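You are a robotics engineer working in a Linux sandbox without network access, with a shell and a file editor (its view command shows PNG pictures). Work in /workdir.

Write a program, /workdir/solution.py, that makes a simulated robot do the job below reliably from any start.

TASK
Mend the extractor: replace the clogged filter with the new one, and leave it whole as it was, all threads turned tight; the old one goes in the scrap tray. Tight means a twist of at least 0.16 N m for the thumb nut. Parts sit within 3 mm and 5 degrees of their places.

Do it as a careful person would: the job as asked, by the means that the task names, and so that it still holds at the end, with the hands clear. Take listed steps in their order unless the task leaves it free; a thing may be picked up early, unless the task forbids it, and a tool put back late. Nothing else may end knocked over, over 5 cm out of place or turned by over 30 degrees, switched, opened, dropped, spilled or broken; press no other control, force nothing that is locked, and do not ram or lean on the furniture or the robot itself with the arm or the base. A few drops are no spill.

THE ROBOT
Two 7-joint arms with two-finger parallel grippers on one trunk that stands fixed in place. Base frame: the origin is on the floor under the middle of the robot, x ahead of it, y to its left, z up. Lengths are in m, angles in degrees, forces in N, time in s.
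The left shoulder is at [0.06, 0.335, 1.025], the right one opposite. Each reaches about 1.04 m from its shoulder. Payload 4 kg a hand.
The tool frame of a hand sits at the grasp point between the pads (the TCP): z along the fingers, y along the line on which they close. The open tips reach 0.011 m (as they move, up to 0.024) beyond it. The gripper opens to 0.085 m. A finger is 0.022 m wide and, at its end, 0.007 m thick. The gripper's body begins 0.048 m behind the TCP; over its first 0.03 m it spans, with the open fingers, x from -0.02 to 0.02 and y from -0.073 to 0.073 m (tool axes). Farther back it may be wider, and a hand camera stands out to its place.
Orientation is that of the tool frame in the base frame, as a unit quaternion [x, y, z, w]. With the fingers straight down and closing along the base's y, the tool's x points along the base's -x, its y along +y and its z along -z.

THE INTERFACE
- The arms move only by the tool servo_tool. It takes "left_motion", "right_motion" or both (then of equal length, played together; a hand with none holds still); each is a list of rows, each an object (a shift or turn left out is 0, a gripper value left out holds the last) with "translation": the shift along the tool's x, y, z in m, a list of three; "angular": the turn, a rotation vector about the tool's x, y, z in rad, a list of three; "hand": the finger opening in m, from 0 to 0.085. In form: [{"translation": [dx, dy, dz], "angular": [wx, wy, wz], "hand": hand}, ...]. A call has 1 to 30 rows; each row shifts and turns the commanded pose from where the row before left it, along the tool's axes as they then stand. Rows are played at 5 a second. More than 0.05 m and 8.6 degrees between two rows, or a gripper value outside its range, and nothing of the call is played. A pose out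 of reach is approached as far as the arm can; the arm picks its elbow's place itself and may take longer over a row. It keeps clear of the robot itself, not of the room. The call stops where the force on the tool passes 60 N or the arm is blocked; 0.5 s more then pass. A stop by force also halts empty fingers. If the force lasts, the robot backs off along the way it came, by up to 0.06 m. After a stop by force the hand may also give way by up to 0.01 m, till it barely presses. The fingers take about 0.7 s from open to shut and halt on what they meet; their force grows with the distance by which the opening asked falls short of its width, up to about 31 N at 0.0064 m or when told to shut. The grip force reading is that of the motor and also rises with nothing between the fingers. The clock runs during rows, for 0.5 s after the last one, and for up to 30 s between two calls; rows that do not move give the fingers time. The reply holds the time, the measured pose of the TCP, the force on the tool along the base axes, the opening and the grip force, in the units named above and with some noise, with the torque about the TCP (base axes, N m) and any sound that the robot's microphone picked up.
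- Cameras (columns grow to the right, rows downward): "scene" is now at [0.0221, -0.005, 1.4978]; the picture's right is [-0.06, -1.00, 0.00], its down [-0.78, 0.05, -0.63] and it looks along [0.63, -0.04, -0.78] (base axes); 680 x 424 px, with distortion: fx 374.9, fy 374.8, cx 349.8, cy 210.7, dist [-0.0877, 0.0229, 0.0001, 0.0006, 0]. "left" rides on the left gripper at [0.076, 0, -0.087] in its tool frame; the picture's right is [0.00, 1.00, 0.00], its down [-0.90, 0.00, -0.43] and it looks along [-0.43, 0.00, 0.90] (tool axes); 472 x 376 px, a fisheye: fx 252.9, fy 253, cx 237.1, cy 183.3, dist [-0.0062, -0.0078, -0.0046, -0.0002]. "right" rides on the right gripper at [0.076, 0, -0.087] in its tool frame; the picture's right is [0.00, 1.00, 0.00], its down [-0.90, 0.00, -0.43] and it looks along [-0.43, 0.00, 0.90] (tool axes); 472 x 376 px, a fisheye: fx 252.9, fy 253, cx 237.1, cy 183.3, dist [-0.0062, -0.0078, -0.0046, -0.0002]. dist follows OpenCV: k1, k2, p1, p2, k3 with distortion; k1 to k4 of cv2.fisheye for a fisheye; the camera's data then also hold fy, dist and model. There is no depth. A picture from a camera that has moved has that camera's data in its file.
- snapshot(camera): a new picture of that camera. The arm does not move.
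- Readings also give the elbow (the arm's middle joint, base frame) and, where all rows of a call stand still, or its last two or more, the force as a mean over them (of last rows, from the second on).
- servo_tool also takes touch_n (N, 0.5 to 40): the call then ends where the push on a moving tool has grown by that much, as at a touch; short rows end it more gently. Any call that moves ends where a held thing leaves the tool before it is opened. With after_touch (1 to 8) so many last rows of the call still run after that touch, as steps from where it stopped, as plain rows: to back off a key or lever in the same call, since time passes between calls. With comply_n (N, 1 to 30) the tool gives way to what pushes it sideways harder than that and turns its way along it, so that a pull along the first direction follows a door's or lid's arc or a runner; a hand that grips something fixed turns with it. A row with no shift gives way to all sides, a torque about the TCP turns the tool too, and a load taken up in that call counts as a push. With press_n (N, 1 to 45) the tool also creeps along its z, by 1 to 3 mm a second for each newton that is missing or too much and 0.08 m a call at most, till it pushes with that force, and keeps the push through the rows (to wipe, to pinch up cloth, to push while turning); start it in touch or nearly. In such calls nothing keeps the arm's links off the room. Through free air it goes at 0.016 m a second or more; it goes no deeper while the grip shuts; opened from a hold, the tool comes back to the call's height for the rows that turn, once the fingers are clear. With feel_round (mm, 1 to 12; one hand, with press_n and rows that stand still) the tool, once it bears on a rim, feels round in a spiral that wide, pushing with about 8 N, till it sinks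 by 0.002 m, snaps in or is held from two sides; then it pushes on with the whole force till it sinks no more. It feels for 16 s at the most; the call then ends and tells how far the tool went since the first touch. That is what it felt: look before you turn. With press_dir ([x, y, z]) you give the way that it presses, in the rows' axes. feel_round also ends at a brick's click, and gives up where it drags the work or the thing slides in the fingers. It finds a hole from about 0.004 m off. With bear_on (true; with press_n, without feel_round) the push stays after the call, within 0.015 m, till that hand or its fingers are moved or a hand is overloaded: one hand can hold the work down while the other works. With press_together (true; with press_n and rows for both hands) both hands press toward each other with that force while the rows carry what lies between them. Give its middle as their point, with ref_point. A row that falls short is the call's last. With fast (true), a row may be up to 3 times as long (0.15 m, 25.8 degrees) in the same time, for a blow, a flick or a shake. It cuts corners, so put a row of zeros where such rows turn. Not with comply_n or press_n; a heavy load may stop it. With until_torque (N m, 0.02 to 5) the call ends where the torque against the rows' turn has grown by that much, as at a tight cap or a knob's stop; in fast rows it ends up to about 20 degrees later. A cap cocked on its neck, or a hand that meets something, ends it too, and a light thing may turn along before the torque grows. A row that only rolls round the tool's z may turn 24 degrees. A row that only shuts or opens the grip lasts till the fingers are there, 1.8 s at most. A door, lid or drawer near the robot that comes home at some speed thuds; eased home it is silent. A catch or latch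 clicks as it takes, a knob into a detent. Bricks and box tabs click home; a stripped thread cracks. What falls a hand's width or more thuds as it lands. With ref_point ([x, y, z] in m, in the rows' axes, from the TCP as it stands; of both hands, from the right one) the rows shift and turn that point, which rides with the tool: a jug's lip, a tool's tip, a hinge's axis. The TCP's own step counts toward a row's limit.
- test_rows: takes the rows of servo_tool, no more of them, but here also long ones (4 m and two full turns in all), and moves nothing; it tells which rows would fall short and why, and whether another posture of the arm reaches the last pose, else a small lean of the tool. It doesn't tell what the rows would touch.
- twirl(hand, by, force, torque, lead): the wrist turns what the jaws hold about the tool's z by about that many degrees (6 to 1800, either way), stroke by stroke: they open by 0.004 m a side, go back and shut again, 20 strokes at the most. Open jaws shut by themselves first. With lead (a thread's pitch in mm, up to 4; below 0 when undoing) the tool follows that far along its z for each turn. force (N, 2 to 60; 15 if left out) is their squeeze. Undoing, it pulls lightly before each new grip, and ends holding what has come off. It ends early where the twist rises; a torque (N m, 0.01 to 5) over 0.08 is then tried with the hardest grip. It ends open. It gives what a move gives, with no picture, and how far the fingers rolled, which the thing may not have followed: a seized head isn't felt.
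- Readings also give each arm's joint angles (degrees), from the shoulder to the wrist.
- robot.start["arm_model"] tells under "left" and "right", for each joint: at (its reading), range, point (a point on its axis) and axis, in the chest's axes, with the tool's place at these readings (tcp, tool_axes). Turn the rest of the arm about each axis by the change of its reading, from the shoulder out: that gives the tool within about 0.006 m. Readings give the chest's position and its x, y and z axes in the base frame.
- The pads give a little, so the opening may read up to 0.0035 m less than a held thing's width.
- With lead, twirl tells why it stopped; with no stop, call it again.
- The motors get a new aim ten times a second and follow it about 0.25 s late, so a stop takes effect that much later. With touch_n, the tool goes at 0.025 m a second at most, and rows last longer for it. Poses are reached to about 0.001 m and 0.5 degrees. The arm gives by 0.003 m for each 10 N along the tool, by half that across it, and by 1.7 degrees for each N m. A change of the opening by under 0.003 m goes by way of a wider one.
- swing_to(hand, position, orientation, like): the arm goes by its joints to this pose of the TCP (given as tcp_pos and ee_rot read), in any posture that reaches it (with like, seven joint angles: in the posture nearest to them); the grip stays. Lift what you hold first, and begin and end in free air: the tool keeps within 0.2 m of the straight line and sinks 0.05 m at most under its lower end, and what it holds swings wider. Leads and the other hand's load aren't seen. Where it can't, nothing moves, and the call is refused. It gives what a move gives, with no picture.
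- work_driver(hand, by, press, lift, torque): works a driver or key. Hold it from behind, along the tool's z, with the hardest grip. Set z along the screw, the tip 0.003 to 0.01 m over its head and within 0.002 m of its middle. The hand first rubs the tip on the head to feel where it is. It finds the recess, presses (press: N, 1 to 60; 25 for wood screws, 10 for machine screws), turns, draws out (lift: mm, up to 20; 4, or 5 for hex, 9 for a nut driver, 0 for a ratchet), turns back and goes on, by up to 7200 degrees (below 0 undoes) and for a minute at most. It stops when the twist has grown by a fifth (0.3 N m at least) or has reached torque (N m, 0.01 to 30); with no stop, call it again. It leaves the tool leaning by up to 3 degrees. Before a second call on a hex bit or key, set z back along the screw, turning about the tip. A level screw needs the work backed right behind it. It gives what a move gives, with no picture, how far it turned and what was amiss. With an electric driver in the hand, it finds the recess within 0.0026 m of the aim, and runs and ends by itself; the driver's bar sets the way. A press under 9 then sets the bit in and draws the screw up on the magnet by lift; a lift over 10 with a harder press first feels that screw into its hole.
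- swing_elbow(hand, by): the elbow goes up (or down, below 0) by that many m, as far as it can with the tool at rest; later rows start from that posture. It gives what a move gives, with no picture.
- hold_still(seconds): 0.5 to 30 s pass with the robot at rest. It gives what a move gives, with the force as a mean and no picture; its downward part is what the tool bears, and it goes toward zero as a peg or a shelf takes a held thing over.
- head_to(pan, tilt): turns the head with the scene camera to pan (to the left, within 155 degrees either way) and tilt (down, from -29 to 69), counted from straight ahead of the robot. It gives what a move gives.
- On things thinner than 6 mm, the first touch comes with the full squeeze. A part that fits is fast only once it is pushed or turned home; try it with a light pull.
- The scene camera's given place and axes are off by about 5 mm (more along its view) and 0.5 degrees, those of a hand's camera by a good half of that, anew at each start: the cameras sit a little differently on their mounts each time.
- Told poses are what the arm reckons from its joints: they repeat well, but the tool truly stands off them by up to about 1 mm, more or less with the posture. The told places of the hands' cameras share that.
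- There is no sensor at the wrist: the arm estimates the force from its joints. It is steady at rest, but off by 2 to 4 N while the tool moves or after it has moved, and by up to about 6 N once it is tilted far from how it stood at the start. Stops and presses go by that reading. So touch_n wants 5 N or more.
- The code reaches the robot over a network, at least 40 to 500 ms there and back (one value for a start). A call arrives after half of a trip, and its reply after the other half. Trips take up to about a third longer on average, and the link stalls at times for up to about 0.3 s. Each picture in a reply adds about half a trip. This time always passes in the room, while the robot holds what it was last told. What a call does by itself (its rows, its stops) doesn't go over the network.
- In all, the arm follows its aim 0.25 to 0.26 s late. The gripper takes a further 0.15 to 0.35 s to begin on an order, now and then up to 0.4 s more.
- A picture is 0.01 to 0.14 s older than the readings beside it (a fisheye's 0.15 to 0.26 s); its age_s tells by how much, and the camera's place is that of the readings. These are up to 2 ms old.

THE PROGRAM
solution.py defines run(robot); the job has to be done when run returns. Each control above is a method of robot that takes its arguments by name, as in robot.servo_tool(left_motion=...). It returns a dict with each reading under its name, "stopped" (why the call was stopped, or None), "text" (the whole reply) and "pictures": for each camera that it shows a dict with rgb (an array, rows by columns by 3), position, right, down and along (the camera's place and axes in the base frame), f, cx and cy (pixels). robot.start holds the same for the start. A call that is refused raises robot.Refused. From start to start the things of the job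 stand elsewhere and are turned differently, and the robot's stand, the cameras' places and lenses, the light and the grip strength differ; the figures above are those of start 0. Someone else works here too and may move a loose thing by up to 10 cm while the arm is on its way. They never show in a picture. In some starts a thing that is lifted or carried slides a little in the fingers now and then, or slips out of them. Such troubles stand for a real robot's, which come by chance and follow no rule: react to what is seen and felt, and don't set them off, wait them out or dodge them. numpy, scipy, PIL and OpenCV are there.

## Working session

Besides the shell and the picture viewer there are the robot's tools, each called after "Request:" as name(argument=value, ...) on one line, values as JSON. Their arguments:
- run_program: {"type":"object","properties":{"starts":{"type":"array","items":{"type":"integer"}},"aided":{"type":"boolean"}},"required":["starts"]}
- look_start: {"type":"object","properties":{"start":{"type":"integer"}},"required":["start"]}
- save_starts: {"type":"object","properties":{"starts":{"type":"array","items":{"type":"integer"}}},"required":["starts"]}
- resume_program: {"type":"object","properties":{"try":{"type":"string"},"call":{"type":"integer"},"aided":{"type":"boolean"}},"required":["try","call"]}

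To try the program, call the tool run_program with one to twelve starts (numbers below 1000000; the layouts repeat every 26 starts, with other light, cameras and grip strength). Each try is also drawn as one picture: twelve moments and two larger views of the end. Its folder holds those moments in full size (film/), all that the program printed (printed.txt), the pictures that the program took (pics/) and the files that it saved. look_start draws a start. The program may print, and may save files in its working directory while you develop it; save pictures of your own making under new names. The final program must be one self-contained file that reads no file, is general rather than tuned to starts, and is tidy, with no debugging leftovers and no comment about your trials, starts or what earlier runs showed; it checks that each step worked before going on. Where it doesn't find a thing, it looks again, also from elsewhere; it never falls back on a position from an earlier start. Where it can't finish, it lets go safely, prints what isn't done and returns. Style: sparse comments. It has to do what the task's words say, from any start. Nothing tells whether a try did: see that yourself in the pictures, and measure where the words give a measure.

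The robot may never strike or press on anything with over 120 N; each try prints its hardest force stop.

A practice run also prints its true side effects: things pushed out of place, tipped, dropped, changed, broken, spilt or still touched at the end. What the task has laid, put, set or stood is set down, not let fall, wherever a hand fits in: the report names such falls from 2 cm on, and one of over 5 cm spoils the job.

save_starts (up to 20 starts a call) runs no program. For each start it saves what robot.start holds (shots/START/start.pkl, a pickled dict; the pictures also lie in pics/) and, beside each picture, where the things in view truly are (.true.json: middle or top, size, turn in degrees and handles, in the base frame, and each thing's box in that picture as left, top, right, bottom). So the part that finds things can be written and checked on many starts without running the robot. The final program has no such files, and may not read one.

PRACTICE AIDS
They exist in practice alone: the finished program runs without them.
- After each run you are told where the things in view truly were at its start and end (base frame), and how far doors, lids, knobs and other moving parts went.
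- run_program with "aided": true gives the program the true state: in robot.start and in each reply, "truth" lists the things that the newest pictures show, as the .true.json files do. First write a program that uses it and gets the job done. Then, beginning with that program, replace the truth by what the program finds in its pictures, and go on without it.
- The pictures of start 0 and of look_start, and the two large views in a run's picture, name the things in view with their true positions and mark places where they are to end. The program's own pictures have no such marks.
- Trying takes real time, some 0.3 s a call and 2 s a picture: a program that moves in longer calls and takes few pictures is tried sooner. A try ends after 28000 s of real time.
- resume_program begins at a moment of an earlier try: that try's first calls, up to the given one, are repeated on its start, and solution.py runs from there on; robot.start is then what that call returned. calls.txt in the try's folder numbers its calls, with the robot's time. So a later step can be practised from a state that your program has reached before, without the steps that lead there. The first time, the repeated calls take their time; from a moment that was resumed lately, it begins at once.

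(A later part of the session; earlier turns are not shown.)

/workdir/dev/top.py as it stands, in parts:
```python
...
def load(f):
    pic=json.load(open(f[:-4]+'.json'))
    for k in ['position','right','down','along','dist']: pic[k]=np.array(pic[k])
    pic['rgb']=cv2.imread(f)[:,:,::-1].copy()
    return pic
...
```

```bash
cd /workdir && python - <<'E'
import pickle,glob,os,numpy as np
for d in sorted(glob.glob('shots/*'),key=lambda d:int(d[6:])):
    s=pickle.load(open(d+'/start.pkl','rb'))
    print(d[6:],s['left_joint angles'],s['right_joint angles'])
s=pickle.load(open('shots/104/start.pkl','rb'))
for side in ('left','right'):
    m=s['arm_model'][side]
    print(side,m if not isinstance(m,dict) else {k:v for k,v in m.items()})
E
```

```text
0 [-0.7, 6.6, -19.3, 90.5, 2.2, 83.3, 161.4] [-19.9, 19.7, -59.0, 86.3, 16.9, 83.5, 140.6]
1 [-6.7, 28.6, -38.5, 81.7, 17.8, 76.0, 147.2] [-24.8, 33.5, -65.1, 83.8, 30.4, 81.9, 139.1]
2 [6.5, 19.4, -30.7, 79.8, 9.7, 83.3, 143.0] [-15.1, 28.5, -50.6, 77.8, 21.8, 83.5, 145.6]
3 [-2.6, 19.9, -21.6, 82.4, 7.3, 79.1, 160.8] [-34.2, 32.7, -71.6, 88.2, 31.3, 81.6, 140.7]
4 [3.5, 26.6, -25.4, 75.5, 11.2, 80.3, 151.6] [-45.9, 38.6, -87.8, 92.6, 38.6, 86.5, 135.9]
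5 [-1.4, 13.7, -30.1, 88.8, 6.9, 79.3, 150.8] [-19.7, 30.2, -55.5, 83.1, 25.0, 79.6, 143.4]
6 [-3.2, 26.6, -32.4, 80.1, 14.3, 77.3, 150.5] [-30.3, 30.1, -68.3, 80.9, 27.9, 87.3, 143.5]
7 [4.7, 12.4, -22.7, 82.8, 4.8, 85.8, 152.7] [-21.6, 30.4, -60.1, 79.0, 26.1, 85.2, 142.8]
8 [-4.7, 17.6, -41.0, 81.9, 11.5, 84.7, 144.0] [-42.4, 29.4, -78.8, 82.4, 28.9, 91.2, 145.8]
9 [-4.6, 31.0, -40.1, 79.0, 19.9, 77.1, 144.1] [-26.9, 31.1, -64.1, 84.2, 28.1, 82.0, 142.2]
10 [11.6, 20.6, -26.3, 79.5, 9.1, 82.0, 142.3] [-33.7, 30.6, -73.0, 80.6, 29.2, 89.6, 143.1]
11 [-5.0, 14.8, -35.9, 87.2, 8.7, 80.8, 148.6] [2.9, 16.9, -32.4, 76.9, 9.0, 88.6, 145.7]
12 [13.8, 24.3, -27.6, 81.0, 11.2, 77.4, 138.2] [-46.9, 33.1, -85.5, 87.1, 33.0, 90.0, 142.2]
13 [-9.6, 20.9, -49.4, 86.3, 16.0, 80.2, 139.3] [-1.5, 19.9, -39.2, 85.4, 12.6, 79.1, 141.5]
14 [6.8, 22.6, -33.2, 84.3, 12.5, 76.9, 139.1] [-39.7, 32.6, -77.8, 87.0, 31.8, 86.0, 141.5]
15 [3.3, 20.7, -37.3, 76.1, 12.3, 87.2, 140.4] [-31.7, 33.9, -69.4, 89.5, 32.1, 79.0, 139.3]
16 [-39.8, 30.2, -71.1, 92.6, 29.1, 78.3, 144.9] [6.4, 34.6, -33.9, 71.1, 18.8, 79.7, 141.1]
17 [8.8, 19.4, -27.0, 83.6, 8.8, 79.1, 143.9] [-36.0, 33.2, -75.8, 85.5, 32.1, 86.0, 140.3]
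18 [12.2, 20.7, -26.6, 76.3, 9.2, 85.0, 142.0] [-33.4, 21.0, -72.9, 89.9, 20.2, 84.0, 139.3]
19 [-12.1, 31.2, -48.6, 81.4, 23.5, 78.0, 142.3] [-14.1, 14.9, -47.4, 81.7, 11.1, 88.3, 147.2]
20 [-1.5, 15.8, -33.3, 87.5, 8.7, 79.4, 147.6] [-23.9, 33.5, -64.5, 83.0, 30.2, 82.3, 139.1]
21 [3.4, 12.4, -23.5, 86.9, 5.0, 81.7, 152.8] [-27.0, 29.3, -63.4, 81.7, 26.1, 84.7, 144.3]
22 [-1.0, 14.7, -31.8, 85.6, 7.7, 81.9, 148.9] [-17.1, 28.1, -52.0, 78.4, 21.9, 83.8, 146.1]
23 [-28.3, 16.7, -44.1, 87.8, 11.8, 80.1, 163.3] [1.0, 32.9, -38.8, 72.3, 20.1, 81.5, 141.8]
24 [-0.3, 19.2, -38.0, 82.3, 11.8, 82.5, 142.3] [-9.8, 30.6, -45.7, 79.9, 21.8, 78.6, 143.7]
25 [1.7, 30.7, -32.4, 77.3, 16.3, 76.7, 145.7] [-47.1, 31.8, -81.4, 91.0, 31.6, 84.6, 143.9]
104 [138.7, -45.6, 81.8, 87.7, 45.6, 97.4, 127.1] [-23.4, 31.6, -63.7, 79.5, 28.1, 85.7, 141.2]
200 [2.3, 13.7, -26.8, 85.4, 6.1, 82.5, 150.6] [-15.0, 27.1, -47.0, 80.9, 19.7, 80.4, 148.0]
201 [-29.0, 19.0, -66.7, 88.4, 17.6, 84.1, 141.7] [-25.5, 30.0, -63.1, 80.6, 26.6, 85.2, 143.4]
202 [-2.5, 31.2, -40.0, 74.8, 19.7, 80.8, 143.6] [-24.8, 32.8, -62.0, 87.2, 29.3, 77.7, 140.3]
203 [0.0, 13.3, -29.4, 81.4, 6.5, 87.1, 150.8] [-31.6, 33.2, -71.0, 85.8, 31.3, 83.2, 140.0]
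204 [-2.1, 13.1, -31.5, 81.3, 6.8, 87.5, 150.9] [-10.3, 17.8, -45.7, 87.8, 12.8, 79.8, 143.8]
205 [-20.4, 14.0, -30.6, 90.5, 7.2, 77.6, 168.9] [1.7, 20.3, -36.7, 83.3, 12.0, 80.4, 141.3]
206 [7.9, 14.6, -22.5, 80.7, 5.5, 85.7, 150.0] [-7.2, 18.7, -44.2, 85.1, 13.1, 81.4, 142.6]
207 [4.1, 18.3, -32.4, 79.8, 9.7, 84.6, 144.1] [-27.5, 27.2, -59.4, 84.8, 23.5, 81.2, 147.5]
208 [-1.5, 14.5, -32.8, 82.6, 7.8, 85.1, 148.8] [-2.9, 30.9, -40.6, 73.9, 19.8, 82.1, 143.7]
209 [-35.0, 21.5, -77.2, 84.8, 20.9, 90.3, 138.8] [-18.8, 19.4, -57.8, 85.6, 16.4, 83.9, 140.8]
210 [-6.2, 27.4, -37.4, 79.3, 16.5, 78.8, 148.8] [-25.6, 32.7, -67.0, 80.7, 30.0, 85.7, 139.9]
211 [8.1, 17.7, -27.4, 75.0, 8.1, 89.1, 145.4] [-16.1, 31.4, -52.3, 83.9, 25.1, 76.8, 142.2]
212 [-0.9, 14.2, -31.1, 85.0, 7.3, 82.9, 149.7] [-27.7, 21.9, -71.2, 83.2, 20.7, 89.4, 137.6]
213 [-6.2, 18.1, -23.6, 81.4, 7.2, 81.9, 162.8] [-6.5, 30.8, -44.7, 74.5, 21.2, 83.1, 143.4]
214 [1.3, 17.4, -33.4, 83.7, 9.6, 81.7, 145.1] [-13.4, 19.7, -51.7, 86.8, 15.4, 81.1, 140.7]
215 [-4.2, 30.9, -41.0, 76.3, 20.0, 80.0, 143.8] [-42.6, 29.6, -79.2, 82.7, 29.1, 91.2, 145.6]
216 [-0.6, 14.4, -31.3, 84.3, 7.5, 83.4, 149.2] [-39.1, 34.8, -83.0, 82.6, 34.5, 92.2, 139.0]
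217 [-11.1, 19.2, -49.9, 82.9, 14.7, 84.6, 141.4] [-44.3, 36.0, -85.4, 89.4, 35.9, 87.7, 138.3]
218 [-5.9, 31.1, -42.6, 78.1, 20.9, 78.7, 143.4] [-27.4, 18.3, -64.4, 87.3, 16.5, 84.8, 142.6]
left {'at': [138.72, -45.6, 81.8, 87.7, 45.56, 97.36, 127.05], 'range': [[-175.0, 175.0], [-126.0, 126.0], [-175.0, 175.0], [2.0, 145.0], [-175.0, 175.0], [-117.0, 117.0], [-175.0, 175.0]], 'point': [[0.06, 0.33, -0.1284], [0.0635, 0.326, 0.0], [0.1807, 0.4203, 0.1472], [0.2897, 0.5173, 0.2989], [0.4107, 0.3504, 0.3305], [0.474, 0.2666, 0.3443], [0.4742, 0.2664, 0.1768]], 'axis': [[0.0, 0.0, -1.0], [0.6598, -0.7514, 0.0], [0.5368, 0.4714, 0.6997], [0.6145, 0.3498, -0.7071], [0.5992, -0.79, 0.1299], [0.7967, 0.6044, 0.0012], [0.0021, -0.0007, -1.0]], 'slides': [False, False, False, False, False, False, False], 'tcp': [0.4745, 0.2663, 0.0348], 'tool_axes': [[-1.0, -0.0024, -0.0021], [-0.0024, 1.0, -0.0007], [0.0021, -0.0007, -1.0]]}
right {'at': [-23.37, 31.63, -63.67, 79.52, 28.13, 85.7, 141.22], 'range': [[-175.0, 175.0], [-126.0, 126.0], [-175.0, 175.0], [2.0, 145.0], [-175.0, 175.0], [-117.0, 117.0], [-175.0, 175.0]], 'point': [[0.06, -0.33, -0.1284], [0.0579, -0.3349, 0.0], [0.1566, -0.3846, 0.1791], [0.2546, -0.4238, 0.3612], [0.4134, -0.2892, 0.3488], [0.4957, -0.223, 0.341], [0.4958, -0.2228, 0.1736]], 'axis': [[0.0, 0.0, 1.0], [0.3967, 0.918, 0.0], [-0.4814, 0.208, -0.8514], [-0.5246, 0.7099, 0.4701], [-0.778, -0.6239, 0.0739], [-0.6256, 0.7802, -0.0002], [-0.001, -0.0006, 1.0]], 'slides': [False, False, False, False, False, False, False], 'tcp': [0.4959, -0.2227, 0.0315], 'tool_axes': [[-1.0, 0.0009, -0.001], [0.0009, 1.0, 0.0006], [0.001, 0.0006, -1.0]]}
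```

```bash
cd /workdir && ls && cat build.sh && cat src/b_arm.py
```

```text
__pycache__
build.sh
dev
pics
runs
shots
solution.py
src
start0
#!/bin/bash
cd /workdir; cat src/a_vision.py src/b_arm.py src/c_job.py > dev/sol.py
grep -v DBG dev/sol.py > solution.py; [ "$1" = final ] || cat src/z_debug.py >> solution.py
python -m py_compile solution.py && wc -l solution.py


# ---------------------------------------------------------------- an arm
# Poses of a hand are those of its fingertips.

TIP = Pose([0, 0, 0.024])
WRIST = 0.3335
REACH = 0.727
WIDE = 0.085
STILL = {}
SHUT = {'hand': 0.0}


class Setback(Exception):
    """A step went wrong; it may be tried again."""


def down(yaw, lean=0.0):
    """Fingers down; a lean tips the wrist away from the camera's side."""
    return rot('z', yaw) @ rot('y', 180 + lean)


def roll(degrees, sink=0.0):
    n = max(1, int(np.ceil(abs(degrees) / 23.5)))
    return [{'angular': [0, 0, float(np.radians(degrees)) / n], 'translation': [0, 0, sink / n]}] * n


def hand_points(gap):
    """Outermost points of the fingers, the gripper's body and its camera."""
    blocks = [(0, 0.011, gap / 2 + 0.007, 0), (0, 0.011, gap / 2 + 0.014, -0.02),
              (0, 0.018, gap / 2 + 0.035, -0.045), (0, 0.02, 0.073, -0.072),
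              (0, 0.045, 0.06, -0.105), (0.076, 0.024, 0.024, -0.095)]
    return np.vstack([grid((x - hx, x, x + hx), (-hy, -gap / 2, gap / 2, hy), z) for x, hx, hy, z in blocks])


class Arm:
    def __init__(self, robot, side):
        self.robot, self.side = robot, side
        self.sign = 1 if side == 'left' else -1
        self.work_yaw, self.middle_yaw = 90 * self.sign, 150 * self.sign
        self.shoulder = np.add(robot.start['chest position'], [0.06, 0.335 * self.sign, 0])
        self.load = self.held = self.grasped = self.width = self.view = self.hold_view = None
        self.cramped = False
        self.note(robot.start)
        self.camera_axes = self.tip.R.T @ View(robot.start['pictures'][side]).camera.R
        self.camera_place = self.tip.inv() @ robot.start['pictures'][side]['position']

    def note(self, reply):
        turn = Rotation.from_quat(reply[self.side + '_ee_rot']).as_matrix()
        self.tip = Pose(reply[self.side + '_tcp_pos'], turn) @ TIP
        self.yaw = self.heading(turn, self.middle_yaw - self.sign * reply[self.side + '_joint angles'][6])
        self.gap = reply[self.side + '_finger_gap']
        return reply['stopped']

    def heading(self, R, about=None):
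        """The hand's yaw, counted from the middle of the wrist's range unless told otherwise."""
        about = self.middle_yaw if about is None else about
        return about + wrap(np.degrees(np.arctan2(-R[0, 1], R[1, 1])) - about)

    def overreach(self, pose):
        return np.linalg.norm(pose @ [0, 0, -WRIST] - self.shoulder) - REACH

    def reaches(self, points, margin=0.03):
        """Which points of the bench the upright hand gets to."""
        return np.linalg.norm(points[..., :2] - self.shoulder[:2], axis=-1) < REACH - margin

    def drawn_in(self, pose, slack=0.0):
        """The pose, brought toward the shoulder if it is out of reach."""
        out = pose @ [0, 0, -WRIST] - self.shoulder
        excess = flat(out) - np.sqrt((REACH + slack) ** 2 - out[2] ** 2)
        return pose.moved(-max(excess, 0) * out * [1, 1, 0] / flat(out))

    def path(self, goals, step):
        poses, a = [self.tip], self.yaw
        for goal in goals:
            start, b = poses[-1], self.heading(goal.R, a)
            if abs(b - a) > 20:
                b = self.heading(goal.R)
            base = rot('z', -a) @ start.R
            swing = to_vec(base.T @ rot('z', -b) @ goal.R)
            turn = abs(b - a) + np.degrees(np.linalg.norm(swing))
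            n = int(np.ceil(max(np.linalg.norm(goal.p - start.p) / step, turn / 8, 1)))
            for t in np.arange(1, n + 1) / n:
                R = rot('z', a + t * (b - a)) @ base @ from_vec(t * swing)
                poses.append(self.drawn_in(Pose(start.p + t * (goal.p - start.p), R), 0.007))
            a = b
        return poses + poses[-1:]

    def play(self, rows, **until):
        """Play rows. Tells whether a stop that was asked for came; any other is a setback."""
        stopped = self.note(self.robot.servo_tool(**{self.side + '_motion': rows}, **until))
        if self.load:
            self.check_load(stopped)
        if stopped and not until:
            raise Setback(f'the {self.side} arm was stopped: {stopped}')
        return bool(stopped)

    def check_load(self, wait):
        if wait:
            self.note(self.robot.hold_still(seconds=0.6))
        if self.gap < 0.5 * self.width:
            part, self.load = self.load, None
            part.pose, part.fell = self.tip @ self.held, True
            raise Setback(f'the {part.name} slipped out of the fingers')

    def go(self, *goals, step=0.035, hand=None, **until):
        poses = self.path(goals, step)
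        changes = [TIP @ a.inv() @ b @ TIP.inv() for a, b in zip(poses, poses[1:])]
        rows = [{'translation': c.p.tolist(), 'angular': to_vec(c.R).tolist()} for c in changes]
        if hand is not None:
            rows[0]['hand'] = hand
        for i in range(0, len(rows), 30):
            if self.play(rows[i:i + 30], **until):
                return True
            miss = self.tip.inv() @ poses[min(i + 30, len(rows))]
            if np.linalg.norm(miss.p) > 0.012 or miss.angle > 7:
                self.cramped = True
                raise Setback(f'the {self.side} arm does not get where it should')
        return False

    def uncramp(self, goal):
        """Lift the hand and the elbow and go to a pose, if possible in the posture that the arm had at first."""
        with suppress(Setback):
            self.go(self.tip.moved(max(0.97 - self.tip.p[2], 0) * UP), step=0.02)
        self.cramped = False
        with suppress(self.robot.Refused):
            self.note(self.robot.swing_elbow(hand=self.side, by=0.2))
        like = [*self.robot.start[self.side + '_joint angles'][:6], 150 - abs(self.heading(goal.R))]
        try:
            self.note(self.robot.swing_to(hand=self.side, position=(goal @ TIP.inv()).p.tolist(), like=like,
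                                          orientation=Rotation.from_matrix(goal.R).as_quat().tolist()))
        except self.robot.Refused:
            self.go(Pose([*self.tip.p[:2], max(self.tip.p[2], 0.97)], down(self.yaw)), goal, step=0.025)

    def settle(self, goal, within=0.0005):
        """Reach a pose closely. Tiny steps are not followed, so each try ends with a dip."""
        for _ in range(3):
            miss = goal.p - self.tip.p
            if flat(miss) < within and abs(miss[2]) < 2 * within and (self.tip.inv() @ goal).angle < 700 * within:
                return
            self.go(goal.moved(0.0025 * UP), goal, step=0.02)
        if np.linalg.norm(goal.p - self.tip.p) > 0.003:
            raise Setback(f'the {self.side} hand does not get where it should')

    def feel_down(self, z, force=6):
        """Sink to the height z or to a firm touch; tells how far above z the fingertips end."""
        for _ in range(3):
            before = self.tip.p[2]
            goal = self.tip.moved((z - before) * UP)
            touched = self.go(goal, step=0.0025, touch_n=force)
            if not touched or self.tip.p[2] - z < 0.0055 or before - self.tip.p[2] < 0.0015:
                break
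        return self.tip.p[2] - z

    def grip(self, width):
        self.play([{'hand': width}])

    def twirl(self, by, **options):
        return self.note(self.robot.twirl(hand=self.side, by=by, force=30, **options))

    def look(self):
        self.play([STILL])
        self.view = view = View(self.robot.snapshot(camera=self.side)['pictures'][self.side])
        view.camera.p = self.tip.p + view.camera.R @ self.camera_axes.T @ self.camera_place
        return view
```

```bash
cd /workdir && cat src/c_job.py | head -420
```

```text
# ---------------------------------------------------------------- the parts

class Part:
    """half: half length and width; height: of its top face over what it stands on; crown: what
    stands above that face; width and depth: of the grip; grips: its turns, each with a cost."""

    def __init__(self, name, edges, half, height, crown=0.0, width=0.0, depth=0.0, grips=(), looks=None):
        self.name, self.edges, self.half, self.height, self.crown = name, edges, np.array(half), height, crown
        self.width, self.depth, self.grips, self.looks = width, depth, grips, looks
        self.pose, self.fell, self.failed_grasps, self.failed_places = None, False, [], []

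    def outline(self):
        x, y = (np.linspace(-h, h, 7) for h in self.half)
        return np.vstack([grid(x, y), grid(x, y, -self.height)])

    def distance(self, points):
        return box_distance(points, self.pose, self.half, 0, -self.height).min()

    def is_at(self, pose, within):
        return self.pose is not None and np.linalg.norm(pose.p - self.pose.p) < within

    def recognised(self, view, pose):
        """Away from where it last was, a part must also have the right colours."""
        return self.looks is None or self.is_at(pose, 0.02) or self.looks(view, pose)

    def grasps(self, place):
        """Poses of the hand that grip it at this place, each with a cost."""
        for turn, cost in self.grips:
            for lean in range(8, 34, 3):
                pose = place @ Pose((self.depth + 0.011 * np.sin(np.radians(lean))) * UP, down(turn, lean))
                failures = sum(pose.R[:, 1] @ failed.R[:, 1] > 0.9 for failed in self.failed_grasps)
                yield pose, cost + lean / 20 + 4 * failures * self.fell

    def opening(self, grasp):
        return self.width + 0.022

    def fills(self, gap):
        return abs(gap - self.width) < 0.003

    def approach(self):
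        return (self.crown - self.depth + 0.008) * self.pose.R[:, 2]

    def squared(self, held, gap):
        """How it sits once the pads have closed on it."""
        return Pose(held.p * [1, 0, 1], held.R)

    def put_at(self, spot, held):
        """Its pose when it is set down on a spot of the bench."""
        return Pose(spot + self.height * UP, rot('z', 90))


class Filter(Part):
    """It is held by the sides of its tab or, where the hand must lean across the tab, by its ends."""
    TAB = 0.044

    def __init__(self, name, edges, looks, pleats):
        super().__init__(name, edges, (0.059, 0.059), 0.012, 0.012, 0.008, 0.0015, [(0, 0), (180, 0)], looks)
        self.pleats = pleats

    def grasps(self, place):
        yield from super().grasps(place)
        for pose, cost in super().grasps(place.turned(90)):
            yield pose.moved(0.013 * pose.R[:, 2] * [1, 1, 0] - 0.002 * UP), cost + 25

    def opening(self, grasp):
        return self.TAB + 0.018 if abs(grasp.R[:, 1] @ self.pose.R[:, 0]) > 0.7 else super().opening(grasp)

    def fills(self, gap):
        return super().fills(gap) or abs(gap - self.TAB) < 0.004


DBG = []
class Nut(Part):
    """A knurled disc on a collar. After a fall it may lie at any of the tilts in RESTS; the hand
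    then stands it up in stages, leaning one way as it takes it and the other as it sets it down."""
    RESTS = ((0, 0), (28, 0.0045), (52, 0), (90, 0), (105, 0.001), (180, 0))
    LEANS = (-30, 48)
    MIDDLE = -DISC / 2 * UP

    def __init__(self, end):
        super().__init__('thumb nut', nut_edges, (0.013, 0.013), NUT_HEIGHT, width=0.0255, depth=-0.013)
        self.seat = np.array([end * STUD, 0, NUT_HEIGHT])
        self.on_stud, self.risen = True, 0.0

    def outline(self):
        rims = (0.013, 0.0), (0.013, -DISC), (COLLAR, -NUT_HEIGHT)
        return np.vstack([circle(UP, radius, ANY, z)[:, :3] for radius, z in rims])

    def resting(self, R, foot):
        """Its pose with the disc's middle over foot and its lowest point at foot's height."""
        pose = Pose(foot - R @ self.MIDDLE, R)
        return pose.moved((foot[2] - (pose @ self.outline())[:, 2].min()) * UP)

    def match(self, view, patch, foot):
        """The pose near foot that best explains an orange patch, by edges and by silhouette."""
        def judged(start, tilting):
            found = fit(view, nut_edges, start, [0.01, 0.01, 0.0008, tilting, tilting, 0.2], near=tilting > 0.01)
            cover = found.score if self.on_stud else 2 * overlap(view, found.pose, patch) - 1
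            DBG.append((found, cover)); del DBG[:-900]
            return found._replace(score=(found.score + cover) / 2)

        fits = [judged(self.resting(np.eye(3), foot + shift), 0.005) for shift in SHIFTS]
        for tilt, sunk in () if self.on_stud else self.RESTS:
            starts = [laid_over(view, self.resting(rot('yz', [tilt, yaw]), foot - sunk * UP), patch.middle)
                      for yaw in range(0, 360 if tilt % 180 else 1, 15)]
            starts.sort(key=lambda start: overlap(view, start, patch))
            fits += [judged(start, 0.05 if tilt % 180 else 0.005) for start in starts[-4:]]
        favour = 0.06 if self.fell else 0.11
        return max(fits, key=lambda f: merit(f) + (f.pose.tilt < 3) * (favour - 0.3 * mottling(view, f.pose)))

    def righted(self, held):
        """The most upright attitude into which the leaning hand can turn it."""
        x, y, z = held.R[:, 2]
        middle, half = np.mean(self.LEANS), np.ptp(self.LEANS) / 2
        lean = middle + np.clip(wrap(np.degrees(np.arctan2(x, -z)) - middle), -half, half)
        return down(0, lean * (abs(y) < 0.6)) @ held.R

    def grasps(self, place):
        foot = place @ self.MIDDLE - (0.006 if place.tilt > 150 else 0.012) * UP
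        axis, tilted = place.R[:, 2], place.tilt > 12
        for turn in np.arange(0, 360, 15) + (flat(axis) > 0.2) * np.degrees(np.arctan2(axis[1], axis[0])):
            closing = down(turn)[:, 1]
            askew = abs(axis @ closing)
            cost = 10 * min(askew, 1 - askew ** 2) + sum(4 * (g.R[:, 1] @ closing) ** 20 for g in self.failed_grasps)
            for lean in (0, 12, 24) + (*self.LEANS, -15, 36) * tilted:
                R = down(turn, lean)
                pose = Pose(foot + (0.003 + 0.011 * flat(R[:, 2])) * UP + 0.01 * R[:, 2] * [1, 1, 0], R)
                yield pose, cost + abs(lean) / 20 + Pose(foot, self.righted(pose.inv() @ place)).tilt / 5

    def fills(self, gap):
        return super().fills(gap) or (flat(self.pose.R[:, 2]) > 0.7 and abs(gap - NUT_HEIGHT) < 0.003)

    def approach(self):
        return 0.028 * UP if self.pose.tilt > 12 else 0.023 * UP

    def squared(self, held, gap):
        axis = held.R[:, 2]
        along = axis * ([1, 0, 1] if gap > 0.022 else [0, 1, 0])
        along /= np.linalg.norm(along) + 1e-9
        R = from_vec(np.cross(axis, along)) @ held.R
        return Pose((held @ self.MIDDLE) * [1, 0, 1] - R @ self.MIDDLE + [0, 0.003 * along[1], 0], R)

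    def put_at(self, spot, held):
        return self.resting(self.righted(held), spot)


def box_distance(points, pose, half, top, bottom):
    local = pose.inv() @ points
    outside = np.c_[np.abs(local[:, :2]) - half, np.maximum(local[:, 2] - top, bottom - local[:, 2])]
    return np.linalg.norm(np.maximum(outside, 0), axis=1) + np.minimum(outside.max(1), 0)


# ---------------------------------------------------------------- the job

CELL = 0.004
STROKE = 280
NUT_OPEN = 0.038
TIGHT = 0.25
RESTING = [0.02, 0.02, 0.003, 0.003, 0.003, 0.2]
LEANING = [0.02, 0.02, 0.02, 0.2, 0.2, 0.2]
TILTS = [Pose([0, 0, 0], from_vec(0.26 * axis)) for axis in grid((-1, 0, 1), (-1, 0, 1)) if flat(axis) < 1.1]
# A filter with one edge on the floor of the recess and its underside on the rim.
PROPPED = [Pose([0.06 - run, 0, -RECESS_DEPTH], rot('y', -np.degrees(np.arctan2(RECESS_DEPTH, run))))
           @ Pose([0.059, 0, 0.012]) for run in np.arange(0.118, 0.055, -0.003)]


class Job:
    def __init__(self, robot):
        self.robot = robot
        self.left, self.right = self.arms = Arm(robot, 'left'), Arm(robot, 'right')
        self.housing = Part('extractor', housing_edges, (0.084, 0.068), HOUSING_HEIGHT)
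        self.guard = Part('guard', guard_edges, (0.083, 0.066), GUARD_THICKNESS, crown=0.02, width=0.0234,
                          depth=0.0025, grips=[(turn, 3 * (turn % 180 > 0)) for turn in range(0, 360, 30)])
        self.old = Filter('clogged filter', framed_filter_edges(-LIGHTER, 0.005, 0.008), looks_clogged, -LIGHTER)
        self.new = Filter('new filter', new_filter_edges, looks_new, LIGHTER)
        self.tray = Part('scrap tray', tray_edges, (0.095, 0.08), 0.03, looks=looks_red)
        self.nuts = [Nut(-1), Nut(1)]
        self.parts = [self.housing, self.guard, self.old, self.new, self.tray, *self.nuts]
        self.table = self.bench = self.guard_spot = None
        self.scene_shift = np.zeros(3)
        self.level_felt = False

    @property
    def carry(self):
        return self.table + 0.136

    # -------- moving about

    def rise(self, arm):
        if self.table is not None and arm.tip.p[2] < self.carry - 0.004:
            arm.go(arm.tip.moved((self.carry - arm.tip.p[2]) * UP), step=0.02)

    def travel(self, arm, goal, hand=None):
        """Go to a pose, above everything on the bench, with the other arm out of the way."""
        other = self.right if arm is self.left else self.left
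        self.rest(other)
        self.fly(arm, goal, hand)

    def fly(self, arm, goal, hand=None):
        if self.table is None or (flat(goal.p - arm.tip.p) < 0.006 and (arm.tip.inv() @ goal).angle < 6):
            arm.go(goal, hand=hand)
            return
        self.rise(arm)
        over = goal.moved(max(self.carry - goal.p[2], 0) * UP)
        if arm.load and goal.tilt > 160:
            arm.go(*([over, over, goal] if over.p[2] > goal.p[2] else [goal]), step=0.025)
            return
        arm.go(over, hand=hand, step=0.025 if arm.load else 0.035)
        if over.p[2] > goal.p[2] and arm.go(goal, step=0.01, touch_n=12):
            raise Setback(f'the {arm.side} hand met something on its way down')

    def rest(self, arm):
        goal = Pose([0.42, 0.40 * arm.sign, 1.0], down(arm.work_yaw))
        if arm.load:
            R = goal.R if arm.cramped else arm.tip.R
            goal = arm.drawn_in(Pose([self.housing.pose.p[0] - 0.06, 0.38 * arm.sign, self.carry], R))
        if arm.cramped:
            arm.uncramp(Pose([*goal.p[:2], 1.0], goal.R))
        if np.linalg.norm(goal.p - arm.tip.p) > 0.02:
            self.fly(arm, goal)

    def crowding(self, pose, gap, part):
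        """A cost for how near the hand comes to the things on the bench, the studs and the knob."""
        points = pose @ hand_points(gap)
        rooms = [box_distance(points - self.housing.pose.R @ [x, 0, 0], self.housing.pose, (half, half), 0.024, 0).min()
                 for x, half in ((-STUD, 0.005), (0, 0.012), (STUD, 0.005))]
        rooms += [other.distance(points) for other in self.parts if other is not part and other.pose is not None]
        cost = sum(200 * max(0.012 - room, 0) + 20 * (room < 0.002) for room in rooms)
        line_of_sight = pose @ np.outer(np.linspace(0.3, 0.7, 5), [0.076, 0, -0.134])
        return cost + 2 * (part in self.nuts and self.housing.distance(line_of_sight) < 0.008)

    def awkwardness(self, arm, pose, gap, part, yaw):
        """A cost for a working pose of the hand: reach, wrist range, neighbours, turn from yaw."""
        heading = arm.heading(pose.R)
        lifted = pose.moved((min(self.carry - pose.p[2], 0.02 if part in self.nuts else 0.07)) * UP)
        cost = abs(heading - yaw) / 100 + 100 * (abs(heading - arm.middle_yaw) > 152)
        cost += 100 * (arm.overreach(pose) > 0.003) + 1000 * max(arm.overreach(lifted), 0)
        # A leaning wrist keeps away from the back of the bench and from the other arm.
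        wrist, (dx, dy, _) = pose @ [0, 0, -WRIST], -WRIST * pose.R[:, 2]
        cost += 20 * (dx > 0.08 and wrist[0] > self.housing.pose.p[0] + 0.1)
        cost += 20 * (dy * arm.sign < -0.08 and wrist[1] * arm.sign < -0.2)
        if pose.p[2] < self.table + 0.04 or (part in self.nuts and not arm.load):
            cost += self.crowding(pose, gap, part)
        return cost

    def on_bench(self, part, within=0.004):
        return abs(part.pose.p[2] - part.height - self.table) < within

    def filter_seat(self):
        return self.housing.pose.moved(-FILTER_SINK * UP)

    def guard_seated(self):
        miss = self.housing.pose.moved(GUARD_THICKNESS * UP).inv() @ self.guard.pose
        return flat(miss.p) < 0.011 and abs(miss.p[2]) < 0.0025 and miss.tilt < 1.2 and abs(wrap(miss.yaw, 180)) < 8

    # -------- seeing

    def sight(self, view, part, middle, half, expected=False):
        """The pose of a part within half of middle, or None. expected: it was just seen there."""
        if part in self.nuts:
            return self.sight_nut(view, part, middle, max(half))
        is_filter, top = isinstance(part, Filter), self.housing.pose
        cell, step = (0.002, 3) if view.fisheye else (0.003, 4)
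        need = 0.66 + part.fell * (-0.08 if is_filter else 0.02) if view.fisheye else 0.6
        need -= 0.2 * (part is self.tray)

        def starts(heights, count):
            return [pose for z in heights
                    for pose in search(view, part.edges, middle, half, z, cell, range(0, 180, step), count)]

        def plausible(f):
            if f.seen < 0.3 or (f.pose @ part.outline())[:, 2].min() < self.table - (0.005 if view.fisheye else 0.02):
                return False
            # The rim of the recess has a filter's outline too, and the cards at the back show the parts.
            if is_filter and f.pose.tilt < 5 and np.linalg.norm(f.pose.p - top.p) < 0.008:
                return False
            if f.pose.tilt > 5 and f.pose.p[0] > top.p[0] + 0.16:
                return False
            if is_filter and not view.fisheye and not part.fell and flat(f.pose.p - top.p) < 0.1:
                return False
            return f.score > need - 0.2 * (expected and part.is_at(f.pose, 0.012)) and part.recognised(view, f.pose)

        if is_filter and view.fisheye and not (expected and flat(part.pose.p - top.p) > 0.08):
            if part.fell:
                pose = self.sight_on_housing(view, part, expected)
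            else:
                top = self.sight(view, self.housing, top.p, half, expected) or top
                pose = self.sight_in_seat(view, part, top)
            if pose is not None:
                return pose
        heights = [self.table + part.height]
        if part is self.guard:
            heights.append(self.table + HOUSING_HEIGHT + GUARD_THICKNESS)
        fits = [fit(view, part.edges, start, RESTING if start.tilt < 3 else LEANING, near=near)
                for start in [part.pose] * bool(part.pose) + starts(heights, 5) for near in (False, True)]
        if is_filter and view.fisheye:
            best = max(fits, key=merit).pose.level(heights[0])
            fits += [fit(view, part.edges, best.moved(shift), RESTING, near=True) for shift in SHIFTS]
        fits = list(filter(plausible, fits))
        if part.grips and (not fits or (part.fell and not expected)):
            rough = starts(self.table + np.arange(0.015, 0.11, 0.015), 3)
            leaning = best_fits(view, part.edges, [start @ tilt for start in rough for tilt in TILTS], LEANING)
            if part.fell and view.fisheye:
                leaning += best_fits(view, part.edges, self.against_housing(view, part), LEANING)
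            if is_filter and view.fisheye:
                leaning = [fit(view, part.edges, along_bar(view, f.pose), LEANING, near=True) for f in leaning]
            fits += filter(plausible, [f._replace(score=f.score - 0.04) for f in leaning])
        return max(fits, key=merit).pose if fits else None

    def against_housing(self, view, part):
        """Likely poses of a part that leans on a side of the housing."""
        for side in range(4):
            rim = self.housing.pose.turned(90 * side) @ Pose([self.housing.half[side % 2], 0, 0])
            for slope in (35, 45, 55):
                plane = Pose(rim.p, rim.R @ rot('y', slope)) @ Pose([0.06, 0, part.height])
                aslant = view.seen_from(plane)
                if aslant.camera.p[2] > 0.08:
                    for pose in search(aslant, part.edges, (0, 0), (0.03, 0.09), 0, 0.002, range(0, 180, 3), 2):
                        yield plane @ pose

    def sight_in_seat(self, view, part, rim):
        seat = rim.moved(-FILTER_SINK * UP)
        sunk = fit(view, sunk_filter_edges(part.pleats), seat, [0.0003] * 3 + [0.001] * 3)
        if rim is self.housing.pose or sunk.score < 0.28 or sunk.seen < 0.5 or not part.recognised(view, seat):
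            return None
        self.update(self.housing, rim)
        return self.filter_seat()

    def sight_on_housing(self, view, part, expected):
        """A fallen filter: in its seat, flat on the housing or propped on the rim."""
        top, model = self.housing.pose, framed_filter_edges(part.pleats, 0.008, 0.006)
        firm, loose = [0.001, 0.001, 0.0005, 0.003, 0.003, 0.01], [0.01, 0.01, 0.001, 0.01, 0.01, 0.1]
        if expected:
            found = fit(view, model, part.pose, firm, near=True)
            return found.pose if found.score > 0.38 and found.seen > 0.5 else None
        sunk = [self.filter_seat()] + [top.turned(side) @ pose for side in range(0, 360, 90) for pose in PROPPED]
        lying = search(view, model, top.p, (0.07, 0.07), top.p[2] + part.height, 0.002, range(0, 180, 3))
        fits = [found for starts, spread in ((sunk, firm), (lying, loose))
                for found in best_fits(view, model, [along_bar(view, start) for start in starts], spread)]
        found = max(fits, key=merit)
        return found.pose if found.score > 0.46 and found.seen > 0.65 and part.looks(view, found.pose) else None

    def floors(self, view, pixel, nut):
        """What a nut at this pixel may rest on: points under it, the highest first."""
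        if nut.on_stud:
            yield view.ground(pixel, nut.pose.p[2] - 0.006) - 0.012 * UP
            return
        tops = [(Pose(self.stud(nut)), np.zeros(2), NUT_HEIGHT - THREAD), (self.guard.pose, self.guard.half, 0.0)]
        tops += [(part.pose, part.half, TRAY_DEPTH * (part is self.tray)) for part in (self.old, self.new, self.tray)
                 if part.pose and self.on_bench(part, 0.01)]
        for pose, half, sunk in tops + [(Pose(self.table * UP), np.full(2, np.inf), 0.0)]:
            foot = view.ground(pixel, pose.p[2] - sunk + 0.011) - 0.011 * UP
            outside = box_distance(foot[None], pose, half, 1, -1)[0]
            in_housing = self.housing.distance(foot[None] + 0.011 * UP) < 0.004
            if outside < 0.008 and not in_housing and foot[0] < self.housing.pose.p[0] + 0.2:
                yield foot
            if outside < -0.008:
                return

    def sight_nut(self, view, nut, middle, radius):
        twin, found = self.nuts[nut is self.nuts[0]], []
        view = view.without(twin.pose @ twin.outline())
        below_guard = view.without(self.guard.pose @ self.guard.outline())
        for patch in orange_patches(view):
            size = np.sqrt(patch.mask.sum()) / view.lens['f']
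            feet = [foot for foot in self.floors(view, patch.middle, nut) if flat(foot - middle) < radius
                    and (0.008 if view.fisheye else 0.014) < size * np.linalg.norm(foot - view.camera.p) < 0.038]
            if feet and view.fisheye:
                views = [view if foot[2] > self.table + 0.04 else below_guard for foot in feet]
                found.append(max((nut.match(v, patch, foot) for v, foot in zip(views, feet)), key=merit))
            elif feet:
                found.append(Fit(nut.resting(np.eye(3), feet[0]), 1.0, 1.0))
        found = [f for f in found if f.score > (0.55 if nut.fell else 0.62) and f.seen > 0.55]
        return min(found, key=lambda f: flat(f.pose.p - middle) - 0.2 * f.score).pose if found else None

    def spot(self, arm, part, view=None, expected=True):
        """Look for a part from where the hand is; tells whether it was seen."""
        view = view or arm.look()
        if part not in self.nuts:
            view = view.without_fingers(arm.gap)
        if arm.load:
            view = view.without(arm.tip @ arm.held @ arm.load.outline())
        pose = self.sight(view, part, part.pose.p, (0.16, 0.16), expected)
        if pose is not None:
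            self.update(part, pose)
        return pose is not None

    def update(self, part, pose):
        part.pose = (pose.level(pose.p[2]) if pose.tilt < 1.2 else pose).facing_like(part.pose)
        part.fell |= pose.tilt > 12
        if part is self.guard and (any(nut.on_stud for nut in self.nuts) or self.guard_seated()):
            part.pose = part.pose.facing_like(self.housing.pose)
            self.housing.pose = part.pose.moved(-GUARD_THICKNESS * UP)
            for nut in self.nuts:
                if nut.on_stud:
                    nut.pose = Pose(part.pose @ nut.seat + nut.risen * UP)

    def overview(self, pan=0):
        for arm in self.arms:
            self.rest(arm)
        self.robot.head_to(pan=pan, tilt=50)
        view = View(self.robot.snapshot(camera='scene')['pictures']['scene'])
        view.camera.p += self.scene_shift
        return view

    def viewpoint(self, arm, part):
        if arm.load:
            R = rot('z', arm.work_yaw - arm.heading(arm.held.R.T)) @ arm.held.R.T
            back = 0.07 * R[:, 0] if arm.load in self.nuts else [arm.load.half[1] + 0.045, 0, 0]
        else:
            R = down(arm.work_yaw, 10)
            back = (0.01 + 0.3 * max(self.carry - part.pose.p[2] - 0.04, 0)) * R[:, 0]
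        return Pose([*(part.pose.p - back)[:2], self.carry], R)

    def locate(self, arm, part):
        """Find a part with the hand's camera: where it last was, where the head sees it, round about."""
        shifts = [(0, 0, 0), None, (-0.08, 0, 0.05), (0, 0.12, 0.05), (0, -0.12, 0.05), (0.06, 0, 0.05)]
        for shift in shifts:
```

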